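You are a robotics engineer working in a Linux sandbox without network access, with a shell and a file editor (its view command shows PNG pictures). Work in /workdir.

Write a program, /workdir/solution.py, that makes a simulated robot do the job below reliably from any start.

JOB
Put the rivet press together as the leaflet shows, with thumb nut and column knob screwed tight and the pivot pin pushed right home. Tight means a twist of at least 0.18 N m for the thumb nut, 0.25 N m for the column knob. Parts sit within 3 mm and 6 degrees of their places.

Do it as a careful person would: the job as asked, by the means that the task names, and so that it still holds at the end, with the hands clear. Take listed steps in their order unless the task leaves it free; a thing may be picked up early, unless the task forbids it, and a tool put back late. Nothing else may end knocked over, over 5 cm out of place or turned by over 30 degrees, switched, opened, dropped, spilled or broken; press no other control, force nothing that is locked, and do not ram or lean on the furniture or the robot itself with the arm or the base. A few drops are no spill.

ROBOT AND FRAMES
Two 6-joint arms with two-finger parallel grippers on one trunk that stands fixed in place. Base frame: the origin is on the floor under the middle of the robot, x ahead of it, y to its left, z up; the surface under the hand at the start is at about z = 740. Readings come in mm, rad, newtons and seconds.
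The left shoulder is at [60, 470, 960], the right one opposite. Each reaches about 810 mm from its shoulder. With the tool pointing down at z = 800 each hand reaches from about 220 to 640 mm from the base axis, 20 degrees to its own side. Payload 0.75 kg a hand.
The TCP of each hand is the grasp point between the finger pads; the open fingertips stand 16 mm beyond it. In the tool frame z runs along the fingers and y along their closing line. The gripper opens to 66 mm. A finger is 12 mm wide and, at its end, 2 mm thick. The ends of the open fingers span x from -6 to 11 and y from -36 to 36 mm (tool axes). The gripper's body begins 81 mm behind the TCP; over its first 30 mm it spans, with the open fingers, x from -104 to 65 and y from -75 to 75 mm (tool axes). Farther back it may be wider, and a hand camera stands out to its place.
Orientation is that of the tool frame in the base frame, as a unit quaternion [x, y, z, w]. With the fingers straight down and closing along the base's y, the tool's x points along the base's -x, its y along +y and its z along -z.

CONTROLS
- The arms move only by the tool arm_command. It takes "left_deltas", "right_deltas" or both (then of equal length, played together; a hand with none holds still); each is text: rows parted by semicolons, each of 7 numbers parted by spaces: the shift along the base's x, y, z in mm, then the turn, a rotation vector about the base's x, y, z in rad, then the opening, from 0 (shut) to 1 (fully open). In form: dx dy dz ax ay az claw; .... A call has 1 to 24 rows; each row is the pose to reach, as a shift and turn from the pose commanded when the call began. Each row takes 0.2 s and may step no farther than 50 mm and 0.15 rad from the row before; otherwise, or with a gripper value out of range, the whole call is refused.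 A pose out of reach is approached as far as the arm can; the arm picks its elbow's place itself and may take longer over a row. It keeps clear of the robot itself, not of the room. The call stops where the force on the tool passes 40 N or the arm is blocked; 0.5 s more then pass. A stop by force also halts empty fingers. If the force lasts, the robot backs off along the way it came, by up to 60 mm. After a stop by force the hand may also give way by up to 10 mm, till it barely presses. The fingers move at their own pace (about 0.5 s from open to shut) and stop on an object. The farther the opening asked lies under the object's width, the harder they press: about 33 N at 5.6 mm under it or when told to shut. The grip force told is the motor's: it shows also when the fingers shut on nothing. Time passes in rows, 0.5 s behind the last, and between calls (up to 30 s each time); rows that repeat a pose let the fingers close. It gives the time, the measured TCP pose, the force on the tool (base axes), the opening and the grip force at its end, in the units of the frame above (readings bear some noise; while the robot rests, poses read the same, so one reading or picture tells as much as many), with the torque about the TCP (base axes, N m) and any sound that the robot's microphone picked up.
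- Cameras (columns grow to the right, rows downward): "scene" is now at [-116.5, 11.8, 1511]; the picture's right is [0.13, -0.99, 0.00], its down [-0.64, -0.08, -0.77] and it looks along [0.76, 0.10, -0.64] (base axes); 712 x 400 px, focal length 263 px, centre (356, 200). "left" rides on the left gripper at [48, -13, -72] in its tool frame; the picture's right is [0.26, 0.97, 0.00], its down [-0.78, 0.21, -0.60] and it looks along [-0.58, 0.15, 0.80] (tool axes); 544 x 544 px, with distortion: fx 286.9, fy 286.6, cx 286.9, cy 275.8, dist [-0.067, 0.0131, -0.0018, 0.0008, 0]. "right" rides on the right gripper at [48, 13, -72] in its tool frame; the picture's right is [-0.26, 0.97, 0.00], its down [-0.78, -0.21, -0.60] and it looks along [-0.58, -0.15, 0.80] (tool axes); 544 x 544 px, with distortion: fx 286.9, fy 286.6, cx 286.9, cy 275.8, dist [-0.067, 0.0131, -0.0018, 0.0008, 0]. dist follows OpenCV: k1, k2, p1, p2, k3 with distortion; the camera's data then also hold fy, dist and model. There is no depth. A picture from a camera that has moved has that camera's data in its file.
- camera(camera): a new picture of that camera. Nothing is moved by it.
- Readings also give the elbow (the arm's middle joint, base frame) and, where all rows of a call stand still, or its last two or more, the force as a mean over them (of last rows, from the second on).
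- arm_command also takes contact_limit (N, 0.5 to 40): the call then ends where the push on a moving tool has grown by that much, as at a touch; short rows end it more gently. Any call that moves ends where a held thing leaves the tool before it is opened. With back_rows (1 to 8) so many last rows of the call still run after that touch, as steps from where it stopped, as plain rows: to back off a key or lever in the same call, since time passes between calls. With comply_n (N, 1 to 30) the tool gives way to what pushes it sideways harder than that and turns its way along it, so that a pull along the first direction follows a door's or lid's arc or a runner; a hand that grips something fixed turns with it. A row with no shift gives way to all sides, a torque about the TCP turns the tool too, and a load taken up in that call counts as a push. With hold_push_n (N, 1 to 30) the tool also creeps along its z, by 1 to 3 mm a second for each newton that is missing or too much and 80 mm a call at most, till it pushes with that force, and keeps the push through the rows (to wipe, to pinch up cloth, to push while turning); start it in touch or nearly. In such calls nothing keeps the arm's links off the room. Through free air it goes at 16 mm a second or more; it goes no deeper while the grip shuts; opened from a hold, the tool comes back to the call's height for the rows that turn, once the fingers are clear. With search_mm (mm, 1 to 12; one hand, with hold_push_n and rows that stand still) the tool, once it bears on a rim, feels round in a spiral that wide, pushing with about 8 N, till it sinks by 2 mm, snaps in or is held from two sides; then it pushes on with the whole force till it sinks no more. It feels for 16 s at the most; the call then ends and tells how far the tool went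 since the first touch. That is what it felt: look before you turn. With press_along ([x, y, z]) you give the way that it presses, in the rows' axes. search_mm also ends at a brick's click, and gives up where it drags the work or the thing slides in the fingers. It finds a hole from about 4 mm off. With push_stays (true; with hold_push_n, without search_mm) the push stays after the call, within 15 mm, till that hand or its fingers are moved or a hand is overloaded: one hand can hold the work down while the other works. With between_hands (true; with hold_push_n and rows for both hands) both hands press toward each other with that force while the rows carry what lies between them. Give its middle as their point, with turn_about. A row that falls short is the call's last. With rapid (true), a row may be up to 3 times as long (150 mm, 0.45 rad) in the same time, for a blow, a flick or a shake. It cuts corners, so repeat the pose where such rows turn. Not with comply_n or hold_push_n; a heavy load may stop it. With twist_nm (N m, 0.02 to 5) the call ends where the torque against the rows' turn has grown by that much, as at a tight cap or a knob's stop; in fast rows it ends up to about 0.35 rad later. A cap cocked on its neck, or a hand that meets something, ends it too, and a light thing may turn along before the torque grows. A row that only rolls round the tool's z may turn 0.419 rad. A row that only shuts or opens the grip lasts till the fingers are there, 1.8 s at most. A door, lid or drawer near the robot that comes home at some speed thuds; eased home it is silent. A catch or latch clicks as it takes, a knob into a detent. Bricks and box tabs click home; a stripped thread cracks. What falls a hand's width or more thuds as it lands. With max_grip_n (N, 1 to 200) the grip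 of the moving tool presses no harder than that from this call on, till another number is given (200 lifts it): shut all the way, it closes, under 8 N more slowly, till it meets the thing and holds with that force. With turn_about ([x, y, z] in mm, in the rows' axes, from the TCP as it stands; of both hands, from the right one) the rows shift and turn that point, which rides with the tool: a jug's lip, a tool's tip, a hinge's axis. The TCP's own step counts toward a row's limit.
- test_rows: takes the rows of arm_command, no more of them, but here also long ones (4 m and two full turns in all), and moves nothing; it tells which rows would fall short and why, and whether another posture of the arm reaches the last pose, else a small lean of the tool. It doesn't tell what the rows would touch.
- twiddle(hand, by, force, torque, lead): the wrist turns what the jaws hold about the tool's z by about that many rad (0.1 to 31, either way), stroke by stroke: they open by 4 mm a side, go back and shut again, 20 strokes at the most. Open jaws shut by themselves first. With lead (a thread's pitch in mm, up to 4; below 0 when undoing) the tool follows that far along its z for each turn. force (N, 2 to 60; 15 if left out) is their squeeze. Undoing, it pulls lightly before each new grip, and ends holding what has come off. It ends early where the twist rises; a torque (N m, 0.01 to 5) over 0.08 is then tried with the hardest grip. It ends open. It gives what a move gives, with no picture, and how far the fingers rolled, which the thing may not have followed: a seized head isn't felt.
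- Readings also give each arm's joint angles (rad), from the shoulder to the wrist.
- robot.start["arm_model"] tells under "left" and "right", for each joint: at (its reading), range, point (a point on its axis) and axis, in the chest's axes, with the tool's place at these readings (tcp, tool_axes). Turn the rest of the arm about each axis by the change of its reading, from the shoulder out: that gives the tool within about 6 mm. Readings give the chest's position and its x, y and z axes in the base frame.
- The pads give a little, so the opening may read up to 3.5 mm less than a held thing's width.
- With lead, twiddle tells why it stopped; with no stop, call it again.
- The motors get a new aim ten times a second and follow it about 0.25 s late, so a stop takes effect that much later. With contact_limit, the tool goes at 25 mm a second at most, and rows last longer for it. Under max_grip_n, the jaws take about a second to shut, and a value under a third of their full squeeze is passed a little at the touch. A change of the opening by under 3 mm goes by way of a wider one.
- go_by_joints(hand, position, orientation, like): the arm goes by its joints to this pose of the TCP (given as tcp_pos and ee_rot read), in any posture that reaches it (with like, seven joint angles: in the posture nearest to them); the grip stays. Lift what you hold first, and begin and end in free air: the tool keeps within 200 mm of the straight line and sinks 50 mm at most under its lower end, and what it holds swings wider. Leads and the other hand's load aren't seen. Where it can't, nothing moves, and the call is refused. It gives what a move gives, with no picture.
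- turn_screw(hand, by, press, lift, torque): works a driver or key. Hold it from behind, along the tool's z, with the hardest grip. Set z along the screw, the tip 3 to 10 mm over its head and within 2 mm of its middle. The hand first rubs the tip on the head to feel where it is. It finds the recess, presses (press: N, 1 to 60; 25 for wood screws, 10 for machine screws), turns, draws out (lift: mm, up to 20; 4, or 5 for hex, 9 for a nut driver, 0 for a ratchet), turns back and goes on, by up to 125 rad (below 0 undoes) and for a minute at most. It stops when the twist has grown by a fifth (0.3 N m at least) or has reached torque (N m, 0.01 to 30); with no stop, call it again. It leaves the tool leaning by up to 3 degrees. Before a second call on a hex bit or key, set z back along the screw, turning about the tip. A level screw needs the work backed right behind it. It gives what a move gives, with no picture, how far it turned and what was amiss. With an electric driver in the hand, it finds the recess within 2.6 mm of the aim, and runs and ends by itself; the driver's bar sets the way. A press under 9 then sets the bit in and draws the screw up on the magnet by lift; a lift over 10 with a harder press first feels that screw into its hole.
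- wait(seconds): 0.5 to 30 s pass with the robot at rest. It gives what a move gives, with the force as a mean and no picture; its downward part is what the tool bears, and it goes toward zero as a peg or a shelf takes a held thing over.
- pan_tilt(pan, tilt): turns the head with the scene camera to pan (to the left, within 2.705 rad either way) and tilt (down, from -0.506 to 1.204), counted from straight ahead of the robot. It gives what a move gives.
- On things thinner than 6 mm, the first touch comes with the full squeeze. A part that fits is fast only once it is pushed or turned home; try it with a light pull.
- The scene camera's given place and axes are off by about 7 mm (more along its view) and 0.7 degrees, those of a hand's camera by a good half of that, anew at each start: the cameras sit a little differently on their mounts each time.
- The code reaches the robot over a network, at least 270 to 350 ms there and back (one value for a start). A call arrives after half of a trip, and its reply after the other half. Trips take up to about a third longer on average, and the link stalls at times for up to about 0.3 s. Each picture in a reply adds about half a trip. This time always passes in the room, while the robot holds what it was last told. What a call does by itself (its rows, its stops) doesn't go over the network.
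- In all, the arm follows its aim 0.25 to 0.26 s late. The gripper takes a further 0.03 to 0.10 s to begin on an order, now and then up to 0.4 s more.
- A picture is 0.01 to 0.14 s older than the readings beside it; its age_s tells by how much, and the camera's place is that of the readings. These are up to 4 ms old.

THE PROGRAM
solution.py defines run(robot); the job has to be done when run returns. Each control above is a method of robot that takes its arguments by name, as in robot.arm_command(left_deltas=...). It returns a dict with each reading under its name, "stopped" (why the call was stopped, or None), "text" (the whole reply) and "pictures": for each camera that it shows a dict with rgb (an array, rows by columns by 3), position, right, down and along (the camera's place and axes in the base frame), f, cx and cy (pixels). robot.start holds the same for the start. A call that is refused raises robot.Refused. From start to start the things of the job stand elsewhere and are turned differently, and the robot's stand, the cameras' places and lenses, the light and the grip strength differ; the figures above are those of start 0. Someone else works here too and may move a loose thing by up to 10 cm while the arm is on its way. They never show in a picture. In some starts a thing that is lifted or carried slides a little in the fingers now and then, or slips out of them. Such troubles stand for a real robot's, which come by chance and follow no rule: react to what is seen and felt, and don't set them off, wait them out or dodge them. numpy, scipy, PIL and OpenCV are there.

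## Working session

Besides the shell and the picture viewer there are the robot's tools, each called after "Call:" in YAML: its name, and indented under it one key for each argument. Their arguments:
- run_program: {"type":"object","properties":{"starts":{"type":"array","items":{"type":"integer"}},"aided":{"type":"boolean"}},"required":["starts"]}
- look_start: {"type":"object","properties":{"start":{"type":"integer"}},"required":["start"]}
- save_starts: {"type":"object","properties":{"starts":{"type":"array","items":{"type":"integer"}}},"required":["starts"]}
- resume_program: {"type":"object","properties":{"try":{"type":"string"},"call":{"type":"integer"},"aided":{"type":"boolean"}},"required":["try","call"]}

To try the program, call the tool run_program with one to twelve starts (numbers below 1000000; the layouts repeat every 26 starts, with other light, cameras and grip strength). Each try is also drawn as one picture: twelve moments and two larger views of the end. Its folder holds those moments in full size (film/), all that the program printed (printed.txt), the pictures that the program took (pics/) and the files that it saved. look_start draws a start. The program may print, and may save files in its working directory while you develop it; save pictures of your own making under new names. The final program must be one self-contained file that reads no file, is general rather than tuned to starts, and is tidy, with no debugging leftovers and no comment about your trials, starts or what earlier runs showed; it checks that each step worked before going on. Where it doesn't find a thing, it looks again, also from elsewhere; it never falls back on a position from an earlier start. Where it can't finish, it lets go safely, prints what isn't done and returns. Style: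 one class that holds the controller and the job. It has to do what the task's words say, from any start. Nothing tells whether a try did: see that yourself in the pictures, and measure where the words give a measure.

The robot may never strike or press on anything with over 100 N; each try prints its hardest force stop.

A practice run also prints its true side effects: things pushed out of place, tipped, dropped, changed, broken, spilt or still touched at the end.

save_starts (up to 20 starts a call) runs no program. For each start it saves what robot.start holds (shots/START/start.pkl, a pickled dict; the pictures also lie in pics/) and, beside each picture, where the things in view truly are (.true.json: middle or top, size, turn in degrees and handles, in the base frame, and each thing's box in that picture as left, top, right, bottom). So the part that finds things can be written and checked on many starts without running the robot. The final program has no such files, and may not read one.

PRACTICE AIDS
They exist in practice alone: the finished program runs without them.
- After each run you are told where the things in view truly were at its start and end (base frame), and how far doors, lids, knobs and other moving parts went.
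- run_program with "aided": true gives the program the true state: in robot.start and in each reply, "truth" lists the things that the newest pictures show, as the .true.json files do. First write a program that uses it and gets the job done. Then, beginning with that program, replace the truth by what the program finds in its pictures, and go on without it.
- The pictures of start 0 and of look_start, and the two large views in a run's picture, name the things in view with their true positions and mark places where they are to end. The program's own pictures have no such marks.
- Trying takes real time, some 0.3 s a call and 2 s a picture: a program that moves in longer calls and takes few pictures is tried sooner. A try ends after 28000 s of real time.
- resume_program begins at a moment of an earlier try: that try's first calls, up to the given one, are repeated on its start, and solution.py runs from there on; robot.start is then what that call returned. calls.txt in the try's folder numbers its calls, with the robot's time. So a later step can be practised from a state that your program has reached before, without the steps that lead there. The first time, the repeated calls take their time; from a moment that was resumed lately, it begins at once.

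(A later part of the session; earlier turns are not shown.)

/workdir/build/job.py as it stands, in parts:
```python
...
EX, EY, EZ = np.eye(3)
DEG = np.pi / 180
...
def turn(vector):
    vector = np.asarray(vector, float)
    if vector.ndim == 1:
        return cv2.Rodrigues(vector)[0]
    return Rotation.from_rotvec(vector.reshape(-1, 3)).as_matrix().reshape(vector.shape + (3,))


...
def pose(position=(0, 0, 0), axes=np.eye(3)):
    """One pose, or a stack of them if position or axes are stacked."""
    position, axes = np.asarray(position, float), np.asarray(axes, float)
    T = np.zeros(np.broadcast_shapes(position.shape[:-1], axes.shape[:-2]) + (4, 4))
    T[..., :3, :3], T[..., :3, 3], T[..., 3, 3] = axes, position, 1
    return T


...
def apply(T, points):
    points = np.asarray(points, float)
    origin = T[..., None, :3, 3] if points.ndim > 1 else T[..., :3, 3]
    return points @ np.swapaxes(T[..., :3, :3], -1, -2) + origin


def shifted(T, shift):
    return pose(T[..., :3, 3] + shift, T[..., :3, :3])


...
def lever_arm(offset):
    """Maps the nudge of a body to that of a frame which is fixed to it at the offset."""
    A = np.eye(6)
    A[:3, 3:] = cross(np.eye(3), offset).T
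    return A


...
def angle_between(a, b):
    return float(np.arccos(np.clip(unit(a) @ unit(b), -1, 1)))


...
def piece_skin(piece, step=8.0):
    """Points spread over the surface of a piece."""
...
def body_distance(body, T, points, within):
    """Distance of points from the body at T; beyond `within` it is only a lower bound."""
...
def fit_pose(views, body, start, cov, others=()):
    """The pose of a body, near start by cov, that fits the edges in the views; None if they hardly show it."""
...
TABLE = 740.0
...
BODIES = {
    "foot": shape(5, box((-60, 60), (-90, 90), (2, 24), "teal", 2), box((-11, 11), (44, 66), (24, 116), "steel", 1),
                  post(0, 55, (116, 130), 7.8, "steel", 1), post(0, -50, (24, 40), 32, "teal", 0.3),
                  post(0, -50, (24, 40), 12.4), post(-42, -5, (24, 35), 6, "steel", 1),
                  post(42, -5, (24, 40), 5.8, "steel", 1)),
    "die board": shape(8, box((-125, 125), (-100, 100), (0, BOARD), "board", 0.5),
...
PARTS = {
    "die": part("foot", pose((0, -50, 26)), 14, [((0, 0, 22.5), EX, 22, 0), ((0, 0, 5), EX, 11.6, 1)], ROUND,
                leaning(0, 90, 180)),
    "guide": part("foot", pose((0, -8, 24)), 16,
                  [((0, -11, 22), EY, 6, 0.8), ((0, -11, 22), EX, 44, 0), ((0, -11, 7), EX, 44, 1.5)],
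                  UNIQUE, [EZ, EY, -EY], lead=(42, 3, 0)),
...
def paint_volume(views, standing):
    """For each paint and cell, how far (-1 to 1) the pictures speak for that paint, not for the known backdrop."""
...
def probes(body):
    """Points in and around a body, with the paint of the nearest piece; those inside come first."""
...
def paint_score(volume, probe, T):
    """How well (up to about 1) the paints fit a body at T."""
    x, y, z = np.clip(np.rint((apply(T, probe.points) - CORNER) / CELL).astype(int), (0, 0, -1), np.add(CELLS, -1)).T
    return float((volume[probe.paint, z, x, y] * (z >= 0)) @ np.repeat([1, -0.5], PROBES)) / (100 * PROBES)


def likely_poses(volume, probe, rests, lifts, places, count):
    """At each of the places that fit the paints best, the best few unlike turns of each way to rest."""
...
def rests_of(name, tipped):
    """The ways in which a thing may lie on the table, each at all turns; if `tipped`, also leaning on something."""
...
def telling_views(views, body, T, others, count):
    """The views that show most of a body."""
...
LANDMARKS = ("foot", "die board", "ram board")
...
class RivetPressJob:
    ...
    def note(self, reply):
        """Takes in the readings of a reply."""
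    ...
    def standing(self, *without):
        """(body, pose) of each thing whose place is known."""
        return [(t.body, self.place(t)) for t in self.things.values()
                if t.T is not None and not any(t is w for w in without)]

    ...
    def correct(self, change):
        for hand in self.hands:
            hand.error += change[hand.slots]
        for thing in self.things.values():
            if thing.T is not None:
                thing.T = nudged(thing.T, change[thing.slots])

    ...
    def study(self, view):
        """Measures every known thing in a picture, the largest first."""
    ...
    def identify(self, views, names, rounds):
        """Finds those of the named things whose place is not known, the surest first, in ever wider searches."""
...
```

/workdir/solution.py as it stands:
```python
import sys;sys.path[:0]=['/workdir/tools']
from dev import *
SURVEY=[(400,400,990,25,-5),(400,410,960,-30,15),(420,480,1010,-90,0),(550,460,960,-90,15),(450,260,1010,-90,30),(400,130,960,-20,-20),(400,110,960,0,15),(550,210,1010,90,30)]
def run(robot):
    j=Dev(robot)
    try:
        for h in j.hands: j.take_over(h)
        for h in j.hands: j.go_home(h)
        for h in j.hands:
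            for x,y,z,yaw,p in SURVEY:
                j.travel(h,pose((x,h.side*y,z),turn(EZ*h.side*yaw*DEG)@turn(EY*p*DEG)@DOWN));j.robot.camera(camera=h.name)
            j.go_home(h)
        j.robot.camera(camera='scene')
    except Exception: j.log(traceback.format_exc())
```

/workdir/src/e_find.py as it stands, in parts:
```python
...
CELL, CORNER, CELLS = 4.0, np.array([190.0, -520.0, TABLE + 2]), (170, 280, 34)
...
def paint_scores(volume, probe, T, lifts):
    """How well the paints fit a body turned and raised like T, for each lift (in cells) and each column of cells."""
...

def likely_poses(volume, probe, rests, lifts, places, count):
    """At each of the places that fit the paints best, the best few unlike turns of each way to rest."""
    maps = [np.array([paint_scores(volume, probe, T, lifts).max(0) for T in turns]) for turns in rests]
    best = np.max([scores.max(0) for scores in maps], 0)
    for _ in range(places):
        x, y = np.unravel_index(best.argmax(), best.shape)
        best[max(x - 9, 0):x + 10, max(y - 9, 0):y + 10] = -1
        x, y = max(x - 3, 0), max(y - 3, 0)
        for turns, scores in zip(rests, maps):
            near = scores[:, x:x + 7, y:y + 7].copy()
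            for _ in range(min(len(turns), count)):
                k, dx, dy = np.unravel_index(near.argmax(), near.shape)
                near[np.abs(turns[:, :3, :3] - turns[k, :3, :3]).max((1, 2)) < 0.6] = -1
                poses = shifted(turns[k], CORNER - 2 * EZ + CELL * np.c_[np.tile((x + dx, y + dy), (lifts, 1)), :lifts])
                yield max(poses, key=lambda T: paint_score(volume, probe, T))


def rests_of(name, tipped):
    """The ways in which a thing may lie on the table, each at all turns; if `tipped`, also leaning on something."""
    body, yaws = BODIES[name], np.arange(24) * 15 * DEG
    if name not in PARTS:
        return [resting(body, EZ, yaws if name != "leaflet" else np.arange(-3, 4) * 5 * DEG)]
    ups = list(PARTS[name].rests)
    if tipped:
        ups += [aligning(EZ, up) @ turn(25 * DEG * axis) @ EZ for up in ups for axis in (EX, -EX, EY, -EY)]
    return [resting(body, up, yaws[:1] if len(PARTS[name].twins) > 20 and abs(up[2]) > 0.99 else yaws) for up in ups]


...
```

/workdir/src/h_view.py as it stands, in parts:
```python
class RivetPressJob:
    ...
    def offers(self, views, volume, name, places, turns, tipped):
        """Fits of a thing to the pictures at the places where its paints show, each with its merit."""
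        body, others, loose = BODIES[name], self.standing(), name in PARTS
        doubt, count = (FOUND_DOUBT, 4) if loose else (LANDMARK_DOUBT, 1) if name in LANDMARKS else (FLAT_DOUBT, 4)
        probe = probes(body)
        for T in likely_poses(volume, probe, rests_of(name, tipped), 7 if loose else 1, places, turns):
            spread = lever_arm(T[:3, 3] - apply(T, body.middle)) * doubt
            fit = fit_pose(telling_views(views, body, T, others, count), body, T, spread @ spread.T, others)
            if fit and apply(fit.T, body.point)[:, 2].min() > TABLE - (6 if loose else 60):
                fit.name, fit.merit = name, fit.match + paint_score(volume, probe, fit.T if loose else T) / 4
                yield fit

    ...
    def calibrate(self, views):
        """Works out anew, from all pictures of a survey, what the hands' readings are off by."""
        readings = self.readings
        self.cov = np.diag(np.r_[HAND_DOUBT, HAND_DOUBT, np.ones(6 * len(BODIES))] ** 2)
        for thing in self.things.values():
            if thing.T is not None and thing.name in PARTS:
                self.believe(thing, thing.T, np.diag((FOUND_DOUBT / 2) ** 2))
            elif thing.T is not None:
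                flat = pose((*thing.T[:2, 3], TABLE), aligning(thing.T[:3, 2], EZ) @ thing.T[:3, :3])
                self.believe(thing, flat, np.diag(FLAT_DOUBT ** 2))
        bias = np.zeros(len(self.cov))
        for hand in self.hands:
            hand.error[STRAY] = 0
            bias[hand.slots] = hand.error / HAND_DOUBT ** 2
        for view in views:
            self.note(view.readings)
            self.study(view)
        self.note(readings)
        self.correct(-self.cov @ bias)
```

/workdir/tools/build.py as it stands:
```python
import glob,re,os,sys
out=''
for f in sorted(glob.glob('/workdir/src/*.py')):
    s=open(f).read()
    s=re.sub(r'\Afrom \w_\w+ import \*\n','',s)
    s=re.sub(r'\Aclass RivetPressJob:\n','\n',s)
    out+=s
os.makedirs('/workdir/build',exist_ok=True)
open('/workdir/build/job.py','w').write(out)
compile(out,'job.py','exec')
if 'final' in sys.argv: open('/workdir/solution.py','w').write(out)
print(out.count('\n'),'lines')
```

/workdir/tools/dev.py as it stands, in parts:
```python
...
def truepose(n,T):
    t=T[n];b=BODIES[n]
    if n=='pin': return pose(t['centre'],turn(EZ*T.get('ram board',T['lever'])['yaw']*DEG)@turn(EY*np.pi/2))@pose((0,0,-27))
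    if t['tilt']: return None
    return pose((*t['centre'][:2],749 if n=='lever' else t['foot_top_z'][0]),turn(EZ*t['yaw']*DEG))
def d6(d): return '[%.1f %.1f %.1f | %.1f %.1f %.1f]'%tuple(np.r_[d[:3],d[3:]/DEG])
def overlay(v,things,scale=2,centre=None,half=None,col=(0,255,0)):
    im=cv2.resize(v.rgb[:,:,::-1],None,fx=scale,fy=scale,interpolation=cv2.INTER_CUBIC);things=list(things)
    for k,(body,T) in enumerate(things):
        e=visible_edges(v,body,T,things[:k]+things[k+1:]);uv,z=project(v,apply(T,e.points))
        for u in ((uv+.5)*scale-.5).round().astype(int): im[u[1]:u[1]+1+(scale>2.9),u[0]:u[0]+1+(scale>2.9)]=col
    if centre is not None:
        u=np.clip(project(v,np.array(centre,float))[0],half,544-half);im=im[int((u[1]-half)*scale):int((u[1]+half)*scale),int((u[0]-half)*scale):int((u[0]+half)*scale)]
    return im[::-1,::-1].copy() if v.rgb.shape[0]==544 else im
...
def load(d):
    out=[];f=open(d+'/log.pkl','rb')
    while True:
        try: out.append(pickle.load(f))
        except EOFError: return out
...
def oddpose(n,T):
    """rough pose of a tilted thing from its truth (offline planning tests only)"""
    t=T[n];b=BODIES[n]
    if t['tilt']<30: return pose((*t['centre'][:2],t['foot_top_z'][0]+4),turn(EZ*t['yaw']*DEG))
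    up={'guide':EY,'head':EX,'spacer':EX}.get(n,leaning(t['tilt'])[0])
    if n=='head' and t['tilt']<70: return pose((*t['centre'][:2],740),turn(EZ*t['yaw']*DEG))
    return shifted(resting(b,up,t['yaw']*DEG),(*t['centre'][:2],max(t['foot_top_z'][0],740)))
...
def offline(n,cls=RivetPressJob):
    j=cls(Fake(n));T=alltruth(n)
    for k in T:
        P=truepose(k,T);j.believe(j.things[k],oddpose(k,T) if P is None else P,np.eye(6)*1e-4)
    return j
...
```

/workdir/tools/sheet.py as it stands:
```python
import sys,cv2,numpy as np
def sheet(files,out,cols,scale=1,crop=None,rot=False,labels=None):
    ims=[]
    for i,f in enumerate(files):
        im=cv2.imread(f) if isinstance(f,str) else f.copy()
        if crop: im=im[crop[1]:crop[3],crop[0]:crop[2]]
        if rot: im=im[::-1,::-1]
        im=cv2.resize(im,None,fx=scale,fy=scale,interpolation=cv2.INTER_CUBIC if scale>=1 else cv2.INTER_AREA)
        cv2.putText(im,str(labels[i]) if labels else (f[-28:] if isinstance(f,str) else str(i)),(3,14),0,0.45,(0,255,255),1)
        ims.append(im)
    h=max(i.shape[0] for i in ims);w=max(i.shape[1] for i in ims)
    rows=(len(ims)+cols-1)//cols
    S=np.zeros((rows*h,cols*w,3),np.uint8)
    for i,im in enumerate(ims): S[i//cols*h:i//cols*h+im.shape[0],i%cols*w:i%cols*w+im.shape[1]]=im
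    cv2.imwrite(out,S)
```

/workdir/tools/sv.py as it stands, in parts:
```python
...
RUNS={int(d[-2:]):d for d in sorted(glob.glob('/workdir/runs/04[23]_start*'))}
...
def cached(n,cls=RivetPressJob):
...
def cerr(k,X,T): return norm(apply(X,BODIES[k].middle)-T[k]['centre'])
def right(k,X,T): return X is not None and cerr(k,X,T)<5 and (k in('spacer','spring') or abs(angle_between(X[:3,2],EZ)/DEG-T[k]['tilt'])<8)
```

```bash
cd /workdir; cat > /tmp/f6.py <<'E'
import sys;sys.path[:0]=['/workdir/tools']
from sv import *
np.set_printoptions(precision=2)
class J(RivetPressJob):
    def offers(s,views,volume,name,*b):
        s.rd[name]=s.rd.get(name,0)+1
        return super().offers(views,volume,name,*b)
for n in (list(RUNS)[int(sys.argv[1])::2] if len(sys.argv)==2 else map(int,sys.argv[2:])):
    j,views,T=cached(n,J);t0=time.time();j.rd={}
    j.identify(views,list(PARTS),[(.8,1,2,0),(.77,3,2,0),(.75,7,1,0),(.68,2,8,0),(.58,3,2,1)])
    rest=[]
    for k in PARTS:
        if j.things[k].T is None or j.rd[k]>3:
            f=max([f for f in j.debug if f.name==k],key=lambda f:f.merit);rest.append('%s%s(t%.0f) r%d %.2f/%.2f e%.0f %s'%('MISSING '*(j.things[k].T is None),k,T[k]['tilt'],j.rd[k],f.match,f.merit,cerr(k,f.T,T),right(k,f.T,T)))
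    print(n,'%.0fs'%(time.time()-t0),[(k,'WRONG',round(cerr(k,j.things[k].T,T)),round(angle_between(j.things[k].T[:3,2],EZ)/DEG),T[k]['tilt']) for k in PARTS if j.things[k].T is not None and not right(k,j.things[k].T,T)],rest,flush=True)
    pickle.dump({k:t.T for k,t in j.things.items()},open('/tmp/pt%d.pkl'%n,'wb'))
E
(timeout 570 python3 /tmp/f6.py 0 & timeout 570 python3 /tmp/f6.py 1; wait)
```

```text
26 59s [] ['MISSING thumb nut(t0) r5 0.40/0.57 e597 False', 'spacer(t90) r4 0.54/0.69 e2 True']
28 25s [] []
27 96s [] ['guide(t5) r4 0.52/0.74 e2 True', 'thumb nut(t0) r5 0.47/0.68 e2 True', 'spacer(t0) r5 0.47/0.60 e1 True']
30 41s [] ['MISSING spring(t0) r5 0.39/0.57 e404 False']
29 57s [] ['guide(t0) r4 0.58/0.69 e4 True', 'spacer(t0) r4 0.59/0.70 e2 True']
32 32s [] ['spacer(t16) r4 0.65/0.71 e2 True']
34 29s [] []
31 48s [] ['spacer(t0) r4 0.61/0.71 e1 True', 'pin(t90) r4 0.55/0.73 e4 True']
33 20s [] []
36 32s [] ['ram(t0) r4 0.53/0.69 e3 True']
35 46s [] ['head(t0) r4 0.50/0.70 e1 True']
38 57s [] ['spacer(t0) r5 0.56/0.67 e1 True', 'spring(t0) r4 0.51/0.72 e3 True']
37 25s [] []
39 22s [] []
40 75s [] ['guide(t7) r4 0.54/0.75 e3 True', 'head(t0) r4 0.52/0.69 e5 True', 'knob(t0) r4 0.54/0.73 e2 True', 'ram(t0) r4 0.54/0.71 e1 True']
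41 49s [] ['spacer(t0) r4 0.57/0.73 e2 True']
42 25s [] []
44 29s [] []
43 53s [] ['spacer(t90) r5 0.46/0.61 e3 True']
45 46s [] ['knob(t74) r4 0.76/0.95 e0 True', 'ram(t0) r4 0.61/0.72 e1 True']
46 65s [] ['MISSING thumb nut(t0) r5 0.51/0.72 e219 False']
48 72s [] ['spacer(t0) r5 0.58/0.66 e1 True', 'head(t61) r4 0.52/0.69 e2 True']
49 68s [] ['MISSING spacer(t0) r5 0.33/0.43 e359 False', 'head(t0) r4 0.60/0.72 e2 True']
```

```bash
cd /workdir; cat > /tmp/f7.py <<'E'
import sys;sys.path[:0]=['/workdir/tools']
from sv import *
np.set_printoptions(precision=2)
ims=[];labs=[]
for n,k in ((26,'thumb nut'),(46,'thumb nut'),(30,'spring'),(49,'spacer'),(27,'thumb nut'),(40,'knob')):
    j,views,T=cached(n)
    for a,X in pickle.load(open('/tmp/pt%d.pkl'%n,'rb')).items(): j.things[a].T=X
    j.things[k].T=None
    vol=paint_volume(views,j.standing());X=oddpose(k,T) if T[k]['tilt'] else truepose(k,T);b=BODIES[k]
    X=shifted(X,np.array(T[k]['centre'])-apply(X,b.middle));pr=probes(b)
    tops=[(round(paint_score(vol,pr,P),2),apply(P,b.middle).round()) for P in likely_poses(vol,pr,rests_of(k,0)[:1],7,7,1)]
    vs=telling_views(views,b,X,j.standing(),4);sp=lever_arm(X[:3,3]-apply(X,b.middle))*FOUND_DOUBT
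    f=fit_pose(vs,b,X,sp@sp.T,j.standing())
    print(n,k,np.round(T[k]['centre']),T[k]['tilt'],'%.2f'%paint_score(vol,pr,X),tops,'\n  fit',f.match,d6(f.step),[(views.index(v) if 0 else [id(u) for u in views].index(id(v)),round(fit_pose([v],b,f.T,sp@sp.T/4,j.standing()).match,2)) for v in vs])
    for v in vs:
        ims.append(overlay(v,[(b,f.T)],3,T[k]['centre'],40));labs.append('%d %s'%(n,k[:5]))
sheet(ims,'/workdir/v/a.png',4,labels=labs)
E
python3 /tmp/f7.py
```

```text
26 thumb nut [536. 350. 767.] 0 0.40 [(0.5, array([538., 588., 758.])), (0.44, array([534., 352., 766.])), (0.4, array([ 734., -128.,  758.])), (0.33, array([734., 308., 758.])), (0.32, array([706., 352., 758.])), (0.24, array([ 854., -140.,  778.])), (0.3, array([770., 300., 762.]))] 
  fit 0.46011174981905856 [-0.3 2.0 -0.6 | 1.3 -1.5 -0.1] [(3, np.float64(0.62)), (1, np.float64(0.7)), (0, np.float64(0.76)), (4, np.float64(0.78))]
46 thumb nut [568. 356. 767.] 0 0.60 [(0.59, array([570., 356., 766.])), (0.5, array([ 522., -448.,  758.])), (0.5, array([ 374., -448.,  758.])), (0.49, array([ 654., -448.,  758.])), (0.49, array([ 582., -448.,  758.])), (0.48, array([ 438., -448.,  758.])), (0.48, array([ 294., -452.,  758.]))] 
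  fit 0.6720164020406212 [-1.0 0.9 0.3 | -0.2 0.5 0.0] [(3, np.float64(0.77)), (1, np.float64(0.72)), (4, np.float64(0.7)), (7, np.float64(0.61))]
30 spring [646. -41. 762.] 0 0.49 [(0.51, array([ 754., -120.,  753.])), (0.51, array([ 286., -488.,  753.])), (0.44, array([ 330., -512.,  753.])), (0.5, array([714., 144., 757.])), (0.49, array([ 406., -488.,  753.])), (0.49, array([ 470., -488.,  753.])), (0.48, array([ 518., -492.,  753.]))] 
  fit 0.6859820071652167 [-0.4 -1.4 2.0 | 0.7 -0.6 0.0] [(15, np.float64(0.82)), (14, np.float64(0.87)), (13, np.float64(0.56)), (5, np.float64(0.59))]
49 spacer [324. 258. 772.] 0 0.21 [(0.59, array([318., 260., 796.])), (0.44, array([498., 568., 796.])), (0.36, array([530., 580., 772.])), (0.35, array([ 710., -236.,  772.])), (0.4, array([470., 588., 784.])), (0.25, array([ 502., -400.,  772.])), (0.27, array([ 738., -220.,  776.]))] 
  fit 0.30401221602835987 [-1.3 2.6 -2.0 | 0.3 -1.0 -1.3] [(6, np.float64(0.58)), (1, np.float64(0.51)), (2, np.float64(0.49)), (10, np.float64(0.67))]
27 thumb nut [522. 308. 767.] 0 0.82 [(0.86, array([522., 308., 770.])), (0.4, array([722., -76., 758.])), (0.38, array([370., -64., 758.])), (0.36, array([442., 356., 758.])), (0.36, array([ 370., -160.,  758.])), (0.35, array([766., 348., 758.])), (0.31, array([362., 140., 758.]))] 
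  fit 0.47771878911287086 [-0.7 -1.4 -1.6 | 0.6 -0.4 0.0] [(1, np.float64(0.77)), (3, np.float64(0.48)), (0, np.float64(0.71)), (7, np.float64(0.48))]
40 knob [644. 191. 764.] 0 0.76 [(0.76, array([642., 192., 763.])), (0.29, array([ 478., -212.,  755.])), (0.27, array([602., 316., 767.])), (0.22, array([ 562., -300.,  763.])), (0.22, array([ 714., -276.,  755.])), (0.2, array([ 614., -212.,  759.])), (0.16, array([458., 360., 755.]))] 
  fit 0.5557799217750392 [1.3 2.1 -0.8 | 0.5 -2.8 -0.1] [(6, np.float64(0.76)), (3, np.float64(0.83)), (1, np.float64(0.84)), (0, np.float64(0.79))]
```

View /workdir/v/a.png

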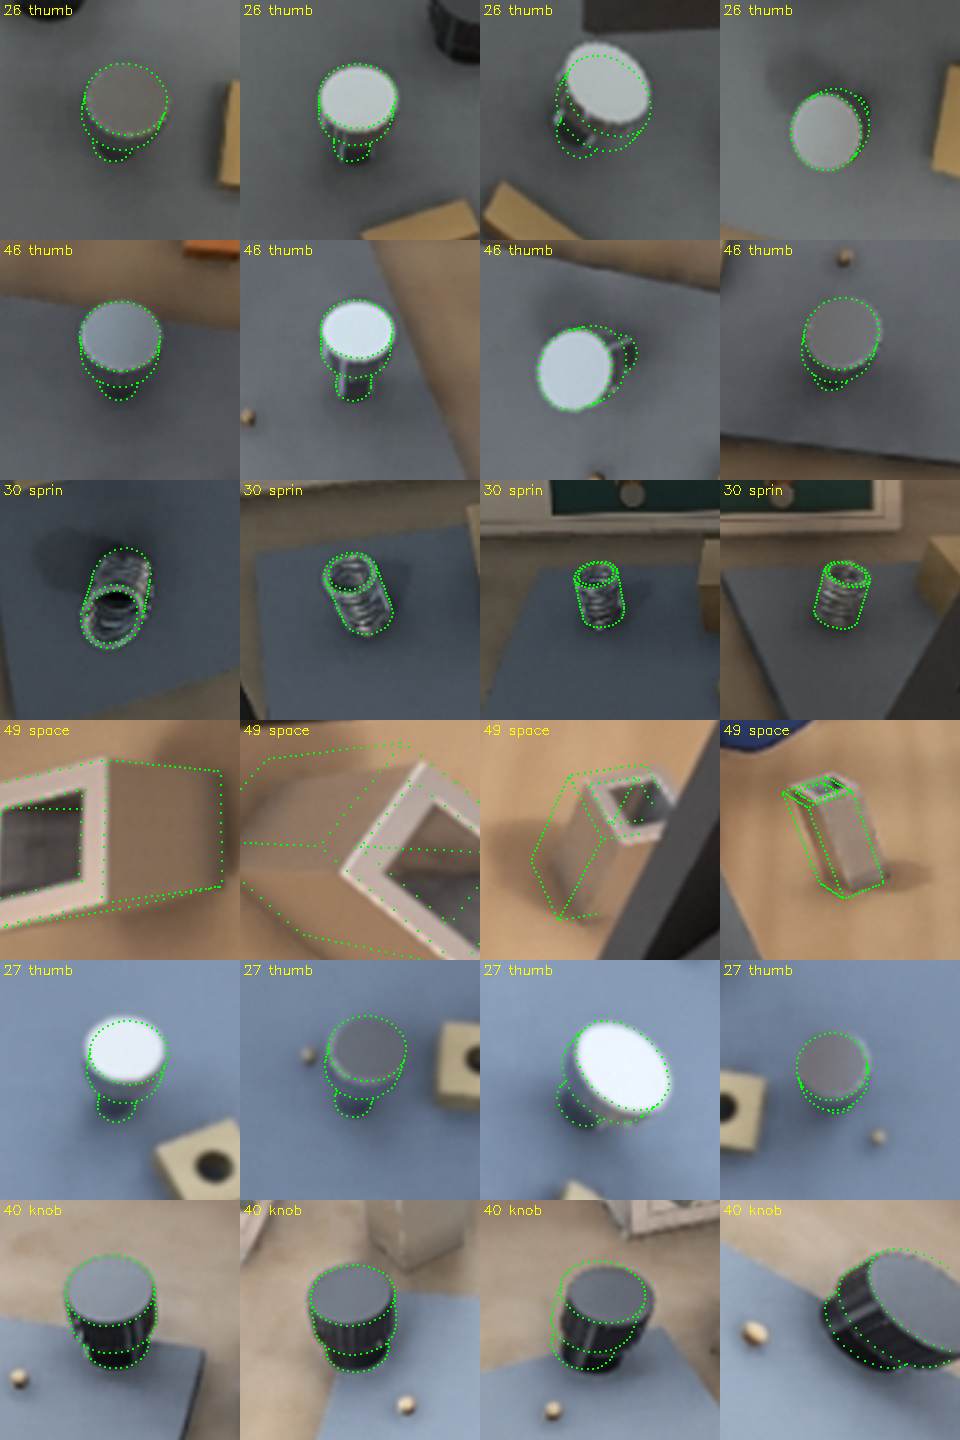

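```bash
cd /workdir; python3 - <<'E'
s=open('src/e_find.py').read()
a=s.index('def likely_poses(');b=s.index('def rests_of(')
s=s[:a]+'''def likely_poses(volume, body, probe, rests, lifts, places, count):
    """At each of the places where the paints stand out most, the best few unlike turns of each way to rest."""
    maps = [np.array([paint_scores(volume, probe, T, lifts).max(0) for T in turns]) for turns in rests]
    best = np.max([scores.max(0) for scores in maps], 0)
    reach = int((body.radius + 25) / CELL)
    best -= cv2.dilate(best, cv2.circle(np.zeros((2 * reach + 1,) * 2, np.uint8), (reach, reach), reach, 1)) // 2
    for _ in range(places):
        x, y = np.unravel_index(best.argmax(), best.shape)
        best[max(x - 9, 0):x + 10, max(y - 9, 0):y + 10] = -9999
        x, y = max(x - 3, 0), max(y - 3, 0)
        for turns, scores in zip(rests, maps):
            near = scores[:, x:x + 7, y:y + 7].copy()
            for _ in range(min(len(turns), count)):
                k, dx, dy = np.unravel_index(near.argmax(), near.shape)
                near[np.abs(turns[:, :3, :3] - turns[k, :3, :3]).max((1, 2)) < 0.6] = -9999
                yield shifted(turns[k], CORNER - 2 * EZ + CELL * np.c_[np.tile((x + dx, y + dy), (lifts, 1)), :lifts])


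def air_under(body, T, others):
    """How far a body at T is from touching the table or another thing."""
    skin = apply(T, body.skin)
    return max(min([skin[:, 2].min() - TABLE] + [body_distance(*other, skin, 30).min() for other in others]), 0)


'''+s[b:]
open('src/e_find.py','w').write(s)
s=open('src/h_view.py').read()
s=s.replace('''        for T in likely_poses(volume, probe, rests_of(name, tipped), 7 if loose else 1, places, turns):
''','''        for poses in likely_poses(volume, body, probe, rests_of(name, tipped), 7 if loose else 1, places, turns):
            T = max(poses, key=lambda T: paint_score(volume, probe, T) - 0.04 * air_under(body, T, others))
''')
a=s.index('        for view in views:\n            self.note(view.readings)')
s=s[:a]+'''        for _ in range(2):
            for view in views:
                self.note(view.readings)
                self.study(view)
            self.note(readings)
            self.correct(-self.cov @ bias)
            bias[:] = 0
        self.cov *= 2
'''
open('src/h_view.py','w').write(s)
E
python3 tools/build.py
cat > /tmp/f6.py <<'E'
import sys;sys.path[:0]=['/workdir/tools']
from sv import *
np.set_printoptions(precision=2)
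class J(RivetPressJob):
    def offers(s,views,volume,name,*b):
        s.rd[name]=s.rd.get(name,0)+1
        return super().offers(views,volume,name,*b)
for n in (list(RUNS)[int(sys.argv[1])::2] if len(sys.argv)==2 else map(int,sys.argv[2:])):
    j,views,T=cached(n,J);t0=time.time();j.rd={}
    j.calibrate(views)
    a=np.array([complex(*T[k]['centre'][:2]) for k in LANDMARKS])
    j.identify(views,list(PARTS),[(.8,1,2,0),(.77,3,2,0),(.75,7,1,0),(.68,2,8,0),(.58,3,2,1)])
    rest=[]
    for k in PARTS:
        if j.things[k].T is None or j.rd[k]>3:
            f=max([f for f in j.debug if f.name==k],key=lambda f:f.merit);rest.append('%s%s(t%.0f) r%d %.2f/%.2f e%.0f %s'%('MISSING '*(j.things[k].T is None),k,T[k]['tilt'],j.rd[k],f.match,f.merit,cerr(k,f.T,T),right(k,f.T,T)))
    print(n,'%.0fs'%(time.time()-t0),[(k,'WRONG',round(cerr(k,j.things[k].T,T)),round(angle_between(j.things[k].T[:3,2],EZ)/DEG),T[k]['tilt']) for k in PARTS if j.things[k].T is not None and not right(k,j.things[k].T,T)],rest,flush=True)
    pickle.dump({k:t.T for k,t in j.things.items()},open('/tmp/pt%d.pkl'%n,'wb'))
E
(timeout 570 python3 /tmp/f6.py 0 26 30 40 43 48 31 & timeout 570 python3 /tmp/f6.py 1 27 29 38 46 49 35; wait)
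```

```text
1761 lines
26 49s [] ['spacer(t90) r4 0.63/0.79 e1 True']
27 51s [] ['spacer(t0) r4 0.60/0.72 e1 True', 'knob(t90) r4 0.77/0.96 e1 True']
30 30s [] []
29 46s [] ['spacer(t0) r4 0.64/0.75 e1 True']
40 30s [] []
38 46s [] ['spacer(t0) r4 0.63/0.74 e0 True']
43 40s [] ['spacer(t90) r4 0.53/0.68 e2 True']
46 43s [] ['spacer(t90) r4 0.51/0.69 e2 True']
48 38s [] ['spacer(t0) r4 0.63/0.72 e1 True']
31 48s [] ['spacer(t0) r4 0.64/0.74 e1 True']
49 72s [] ['spacer(t0) r5 0.51/0.59 e1 True']
35 41s [] []
```

```bash
cd /workdir; free -m; cat > /tmp/top.py <<'E'
import sys;sys.path[:0]=['/workdir/tools']
from dev import *
def draw(j,extra=(),S=.42):
    im=np.full((int(640*S),int(1150*S),3),255,np.uint8)
    P=lambda p:np.c_[(600-p[:,1])*S,(800-p[:,0])*S].astype(np.int32)
    cv2.line(im,*map(tuple,P(np.array([[190,600],[190,-550]]))),(0,0,0))
    def body(b,T,col,fill):
        for p in b.pieces:
            if p.paint:
                h=cv2.convexHull(P(apply(T,piece_skin(p))))
                if fill: cv2.fillConvexPoly(im,h,{'teal':(160,160,0),'steel':(130,130,130),'board':(240,210,190),'wood':(120,190,220),'black':(0,0,0),'brass':(0,170,210),'orange':(0,120,255),'red':(0,0,220),'paper':(230,230,230)}[p.paint])
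                cv2.polylines(im,[h],True,col)
    for n,t in j.things.items():
        if t.T is not None: body(t.body,t.T,(60,60,60),1)
    for b,T,col in extra: body(b,T,col,0)
    return im
if __name__=='__main__':
    ims=[]
    for n in range(26):
        j=offline(n);ims.append(draw(j,[(BODIES['foot'],pose((315,105,740),turn(EZ*-105*DEG)),(0,0,255))]))
    sheet(ims[:13]+ims[:0],'/workdir/v/a.png',3,labels=list(map(str,range(13))));sheet(ims[13:],'/workdir/v/b.png',3,labels=list(map(str,range(13,26))))
E
python3 /tmp/top.py; ls runs/012*; cat runs/012*/solution.py 2>/dev/null | head -60
```

```text
               total        used        free      shared  buff/cache   available
Mem:            3987         331        3426          13         450        3656
Swap:              0           0           0
calls.txt
film
film.png
log.pkl
out.txt
pics
printed.txt
solution.py
import sys,os
sys.path[:0]=['/workdir/tools','/workdir/src']
from loc import *
def run(robot):
    e=Ex(robot);out=open('out.txt','w');h='left';st=robot.start
    def say(tag,r=None):
        r=r or e.last
        f=[t for t in r.get('truth',[]) if t['name']=='press foot']
        print(tag,r['stopped'],r[h+'_tcp_pos'],r.get(h+'_mean force'),r[h+'_torque'],r[h+'_finger_gap'],r[h+'_grasp_force'],[(t['centre'],t['yaw'],t['tilt']) for t in f],file=out,flush=True)
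    mount=fingerfit([(develop(st['pictures'][h]),st[h+'_finger_gap'])],h,FINGER_LINES)[0]
    things,tp=scene(alltruth(15))
    def where():
        v=develop(e.cam(h));v.h=h;v.read=v.told@inverse(M[h]);v.mount=mount;v.T=v.read@mount;v.T0=v.T.copy();mask_fingers(v,v.read,e.last[h+'_finger_gap'])
        locate([v],things,tp);T=v.T@inverse(mount);print('q',v.q,difference(T,v.read),file=out);return T,v.read
    e.move('right',[300,-450,1000],DOWN);e.move('left',*home('left'))
    R=rot(0,0,-85)@rot(0,-28,0)@DOWN;p=apply(things['press foot'][1],[0,-50,26])-R@[2.7,0,14]
    e.move(h,p-R[:,2]*90,R,hold=2);T,read=where()
    g=pose(p,R);c=nudged(g,difference(read,T))
    e.move(h,c[:3,3]-c[:3,2]*30,c[:3,:3],hold=2);T,read=where();c=nudged(g,difference(pose(*e.cmd[h]),T))
    p,R=c[:3,3],c[:3,:3]
    e.move(h,p,R,hold=2,step=10);say('at');e.cam(h)
    e.move(h,claw=0,hold=6);say('shut');e.cam(h)
    KP=np.array([150,300,300,150,170,100.]);q0=ik(h,*e.meas(h));p0,R0=e.meas(h);side=0
    up=14
    for k in range(0,12):
        F=np.array(e.last.get(h+'_mean force',e.last[h+'_ft_force']))
        pull=0 if k==0 else 20
        q=ik(h,p0+[-20*k,-2*k,0],R0);P,R,O,A=fk(h,q,True)
        tau=np.cross(A,P+R@[2.7,0,14]-O)@np.array([-pull,0,up])/1000
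        if k==0: bias=ik(h,*e.cmd[h])-q0-np.array([0,.018+.008,0,0,-.006,0])
        e.move(h,*fk(h,q+bias+tau/KP),hold=3,step=5);e.cam('scene');say('drag %d'%k)
        print('   err',difference(pose(p0+[-20*k,-2*k,0],R0),pose(*e.meas(h)))*[1,1,1,57,57,57],file=out)
        if k%4==0: e.cam(h)
    e.move(h,*e.meas(h),hold=2)
    e.move(h,claw=1,hold=3);e.move(h,e.cmd[h][0]+[0,0,150]);e.cam('scene');say('end')
```

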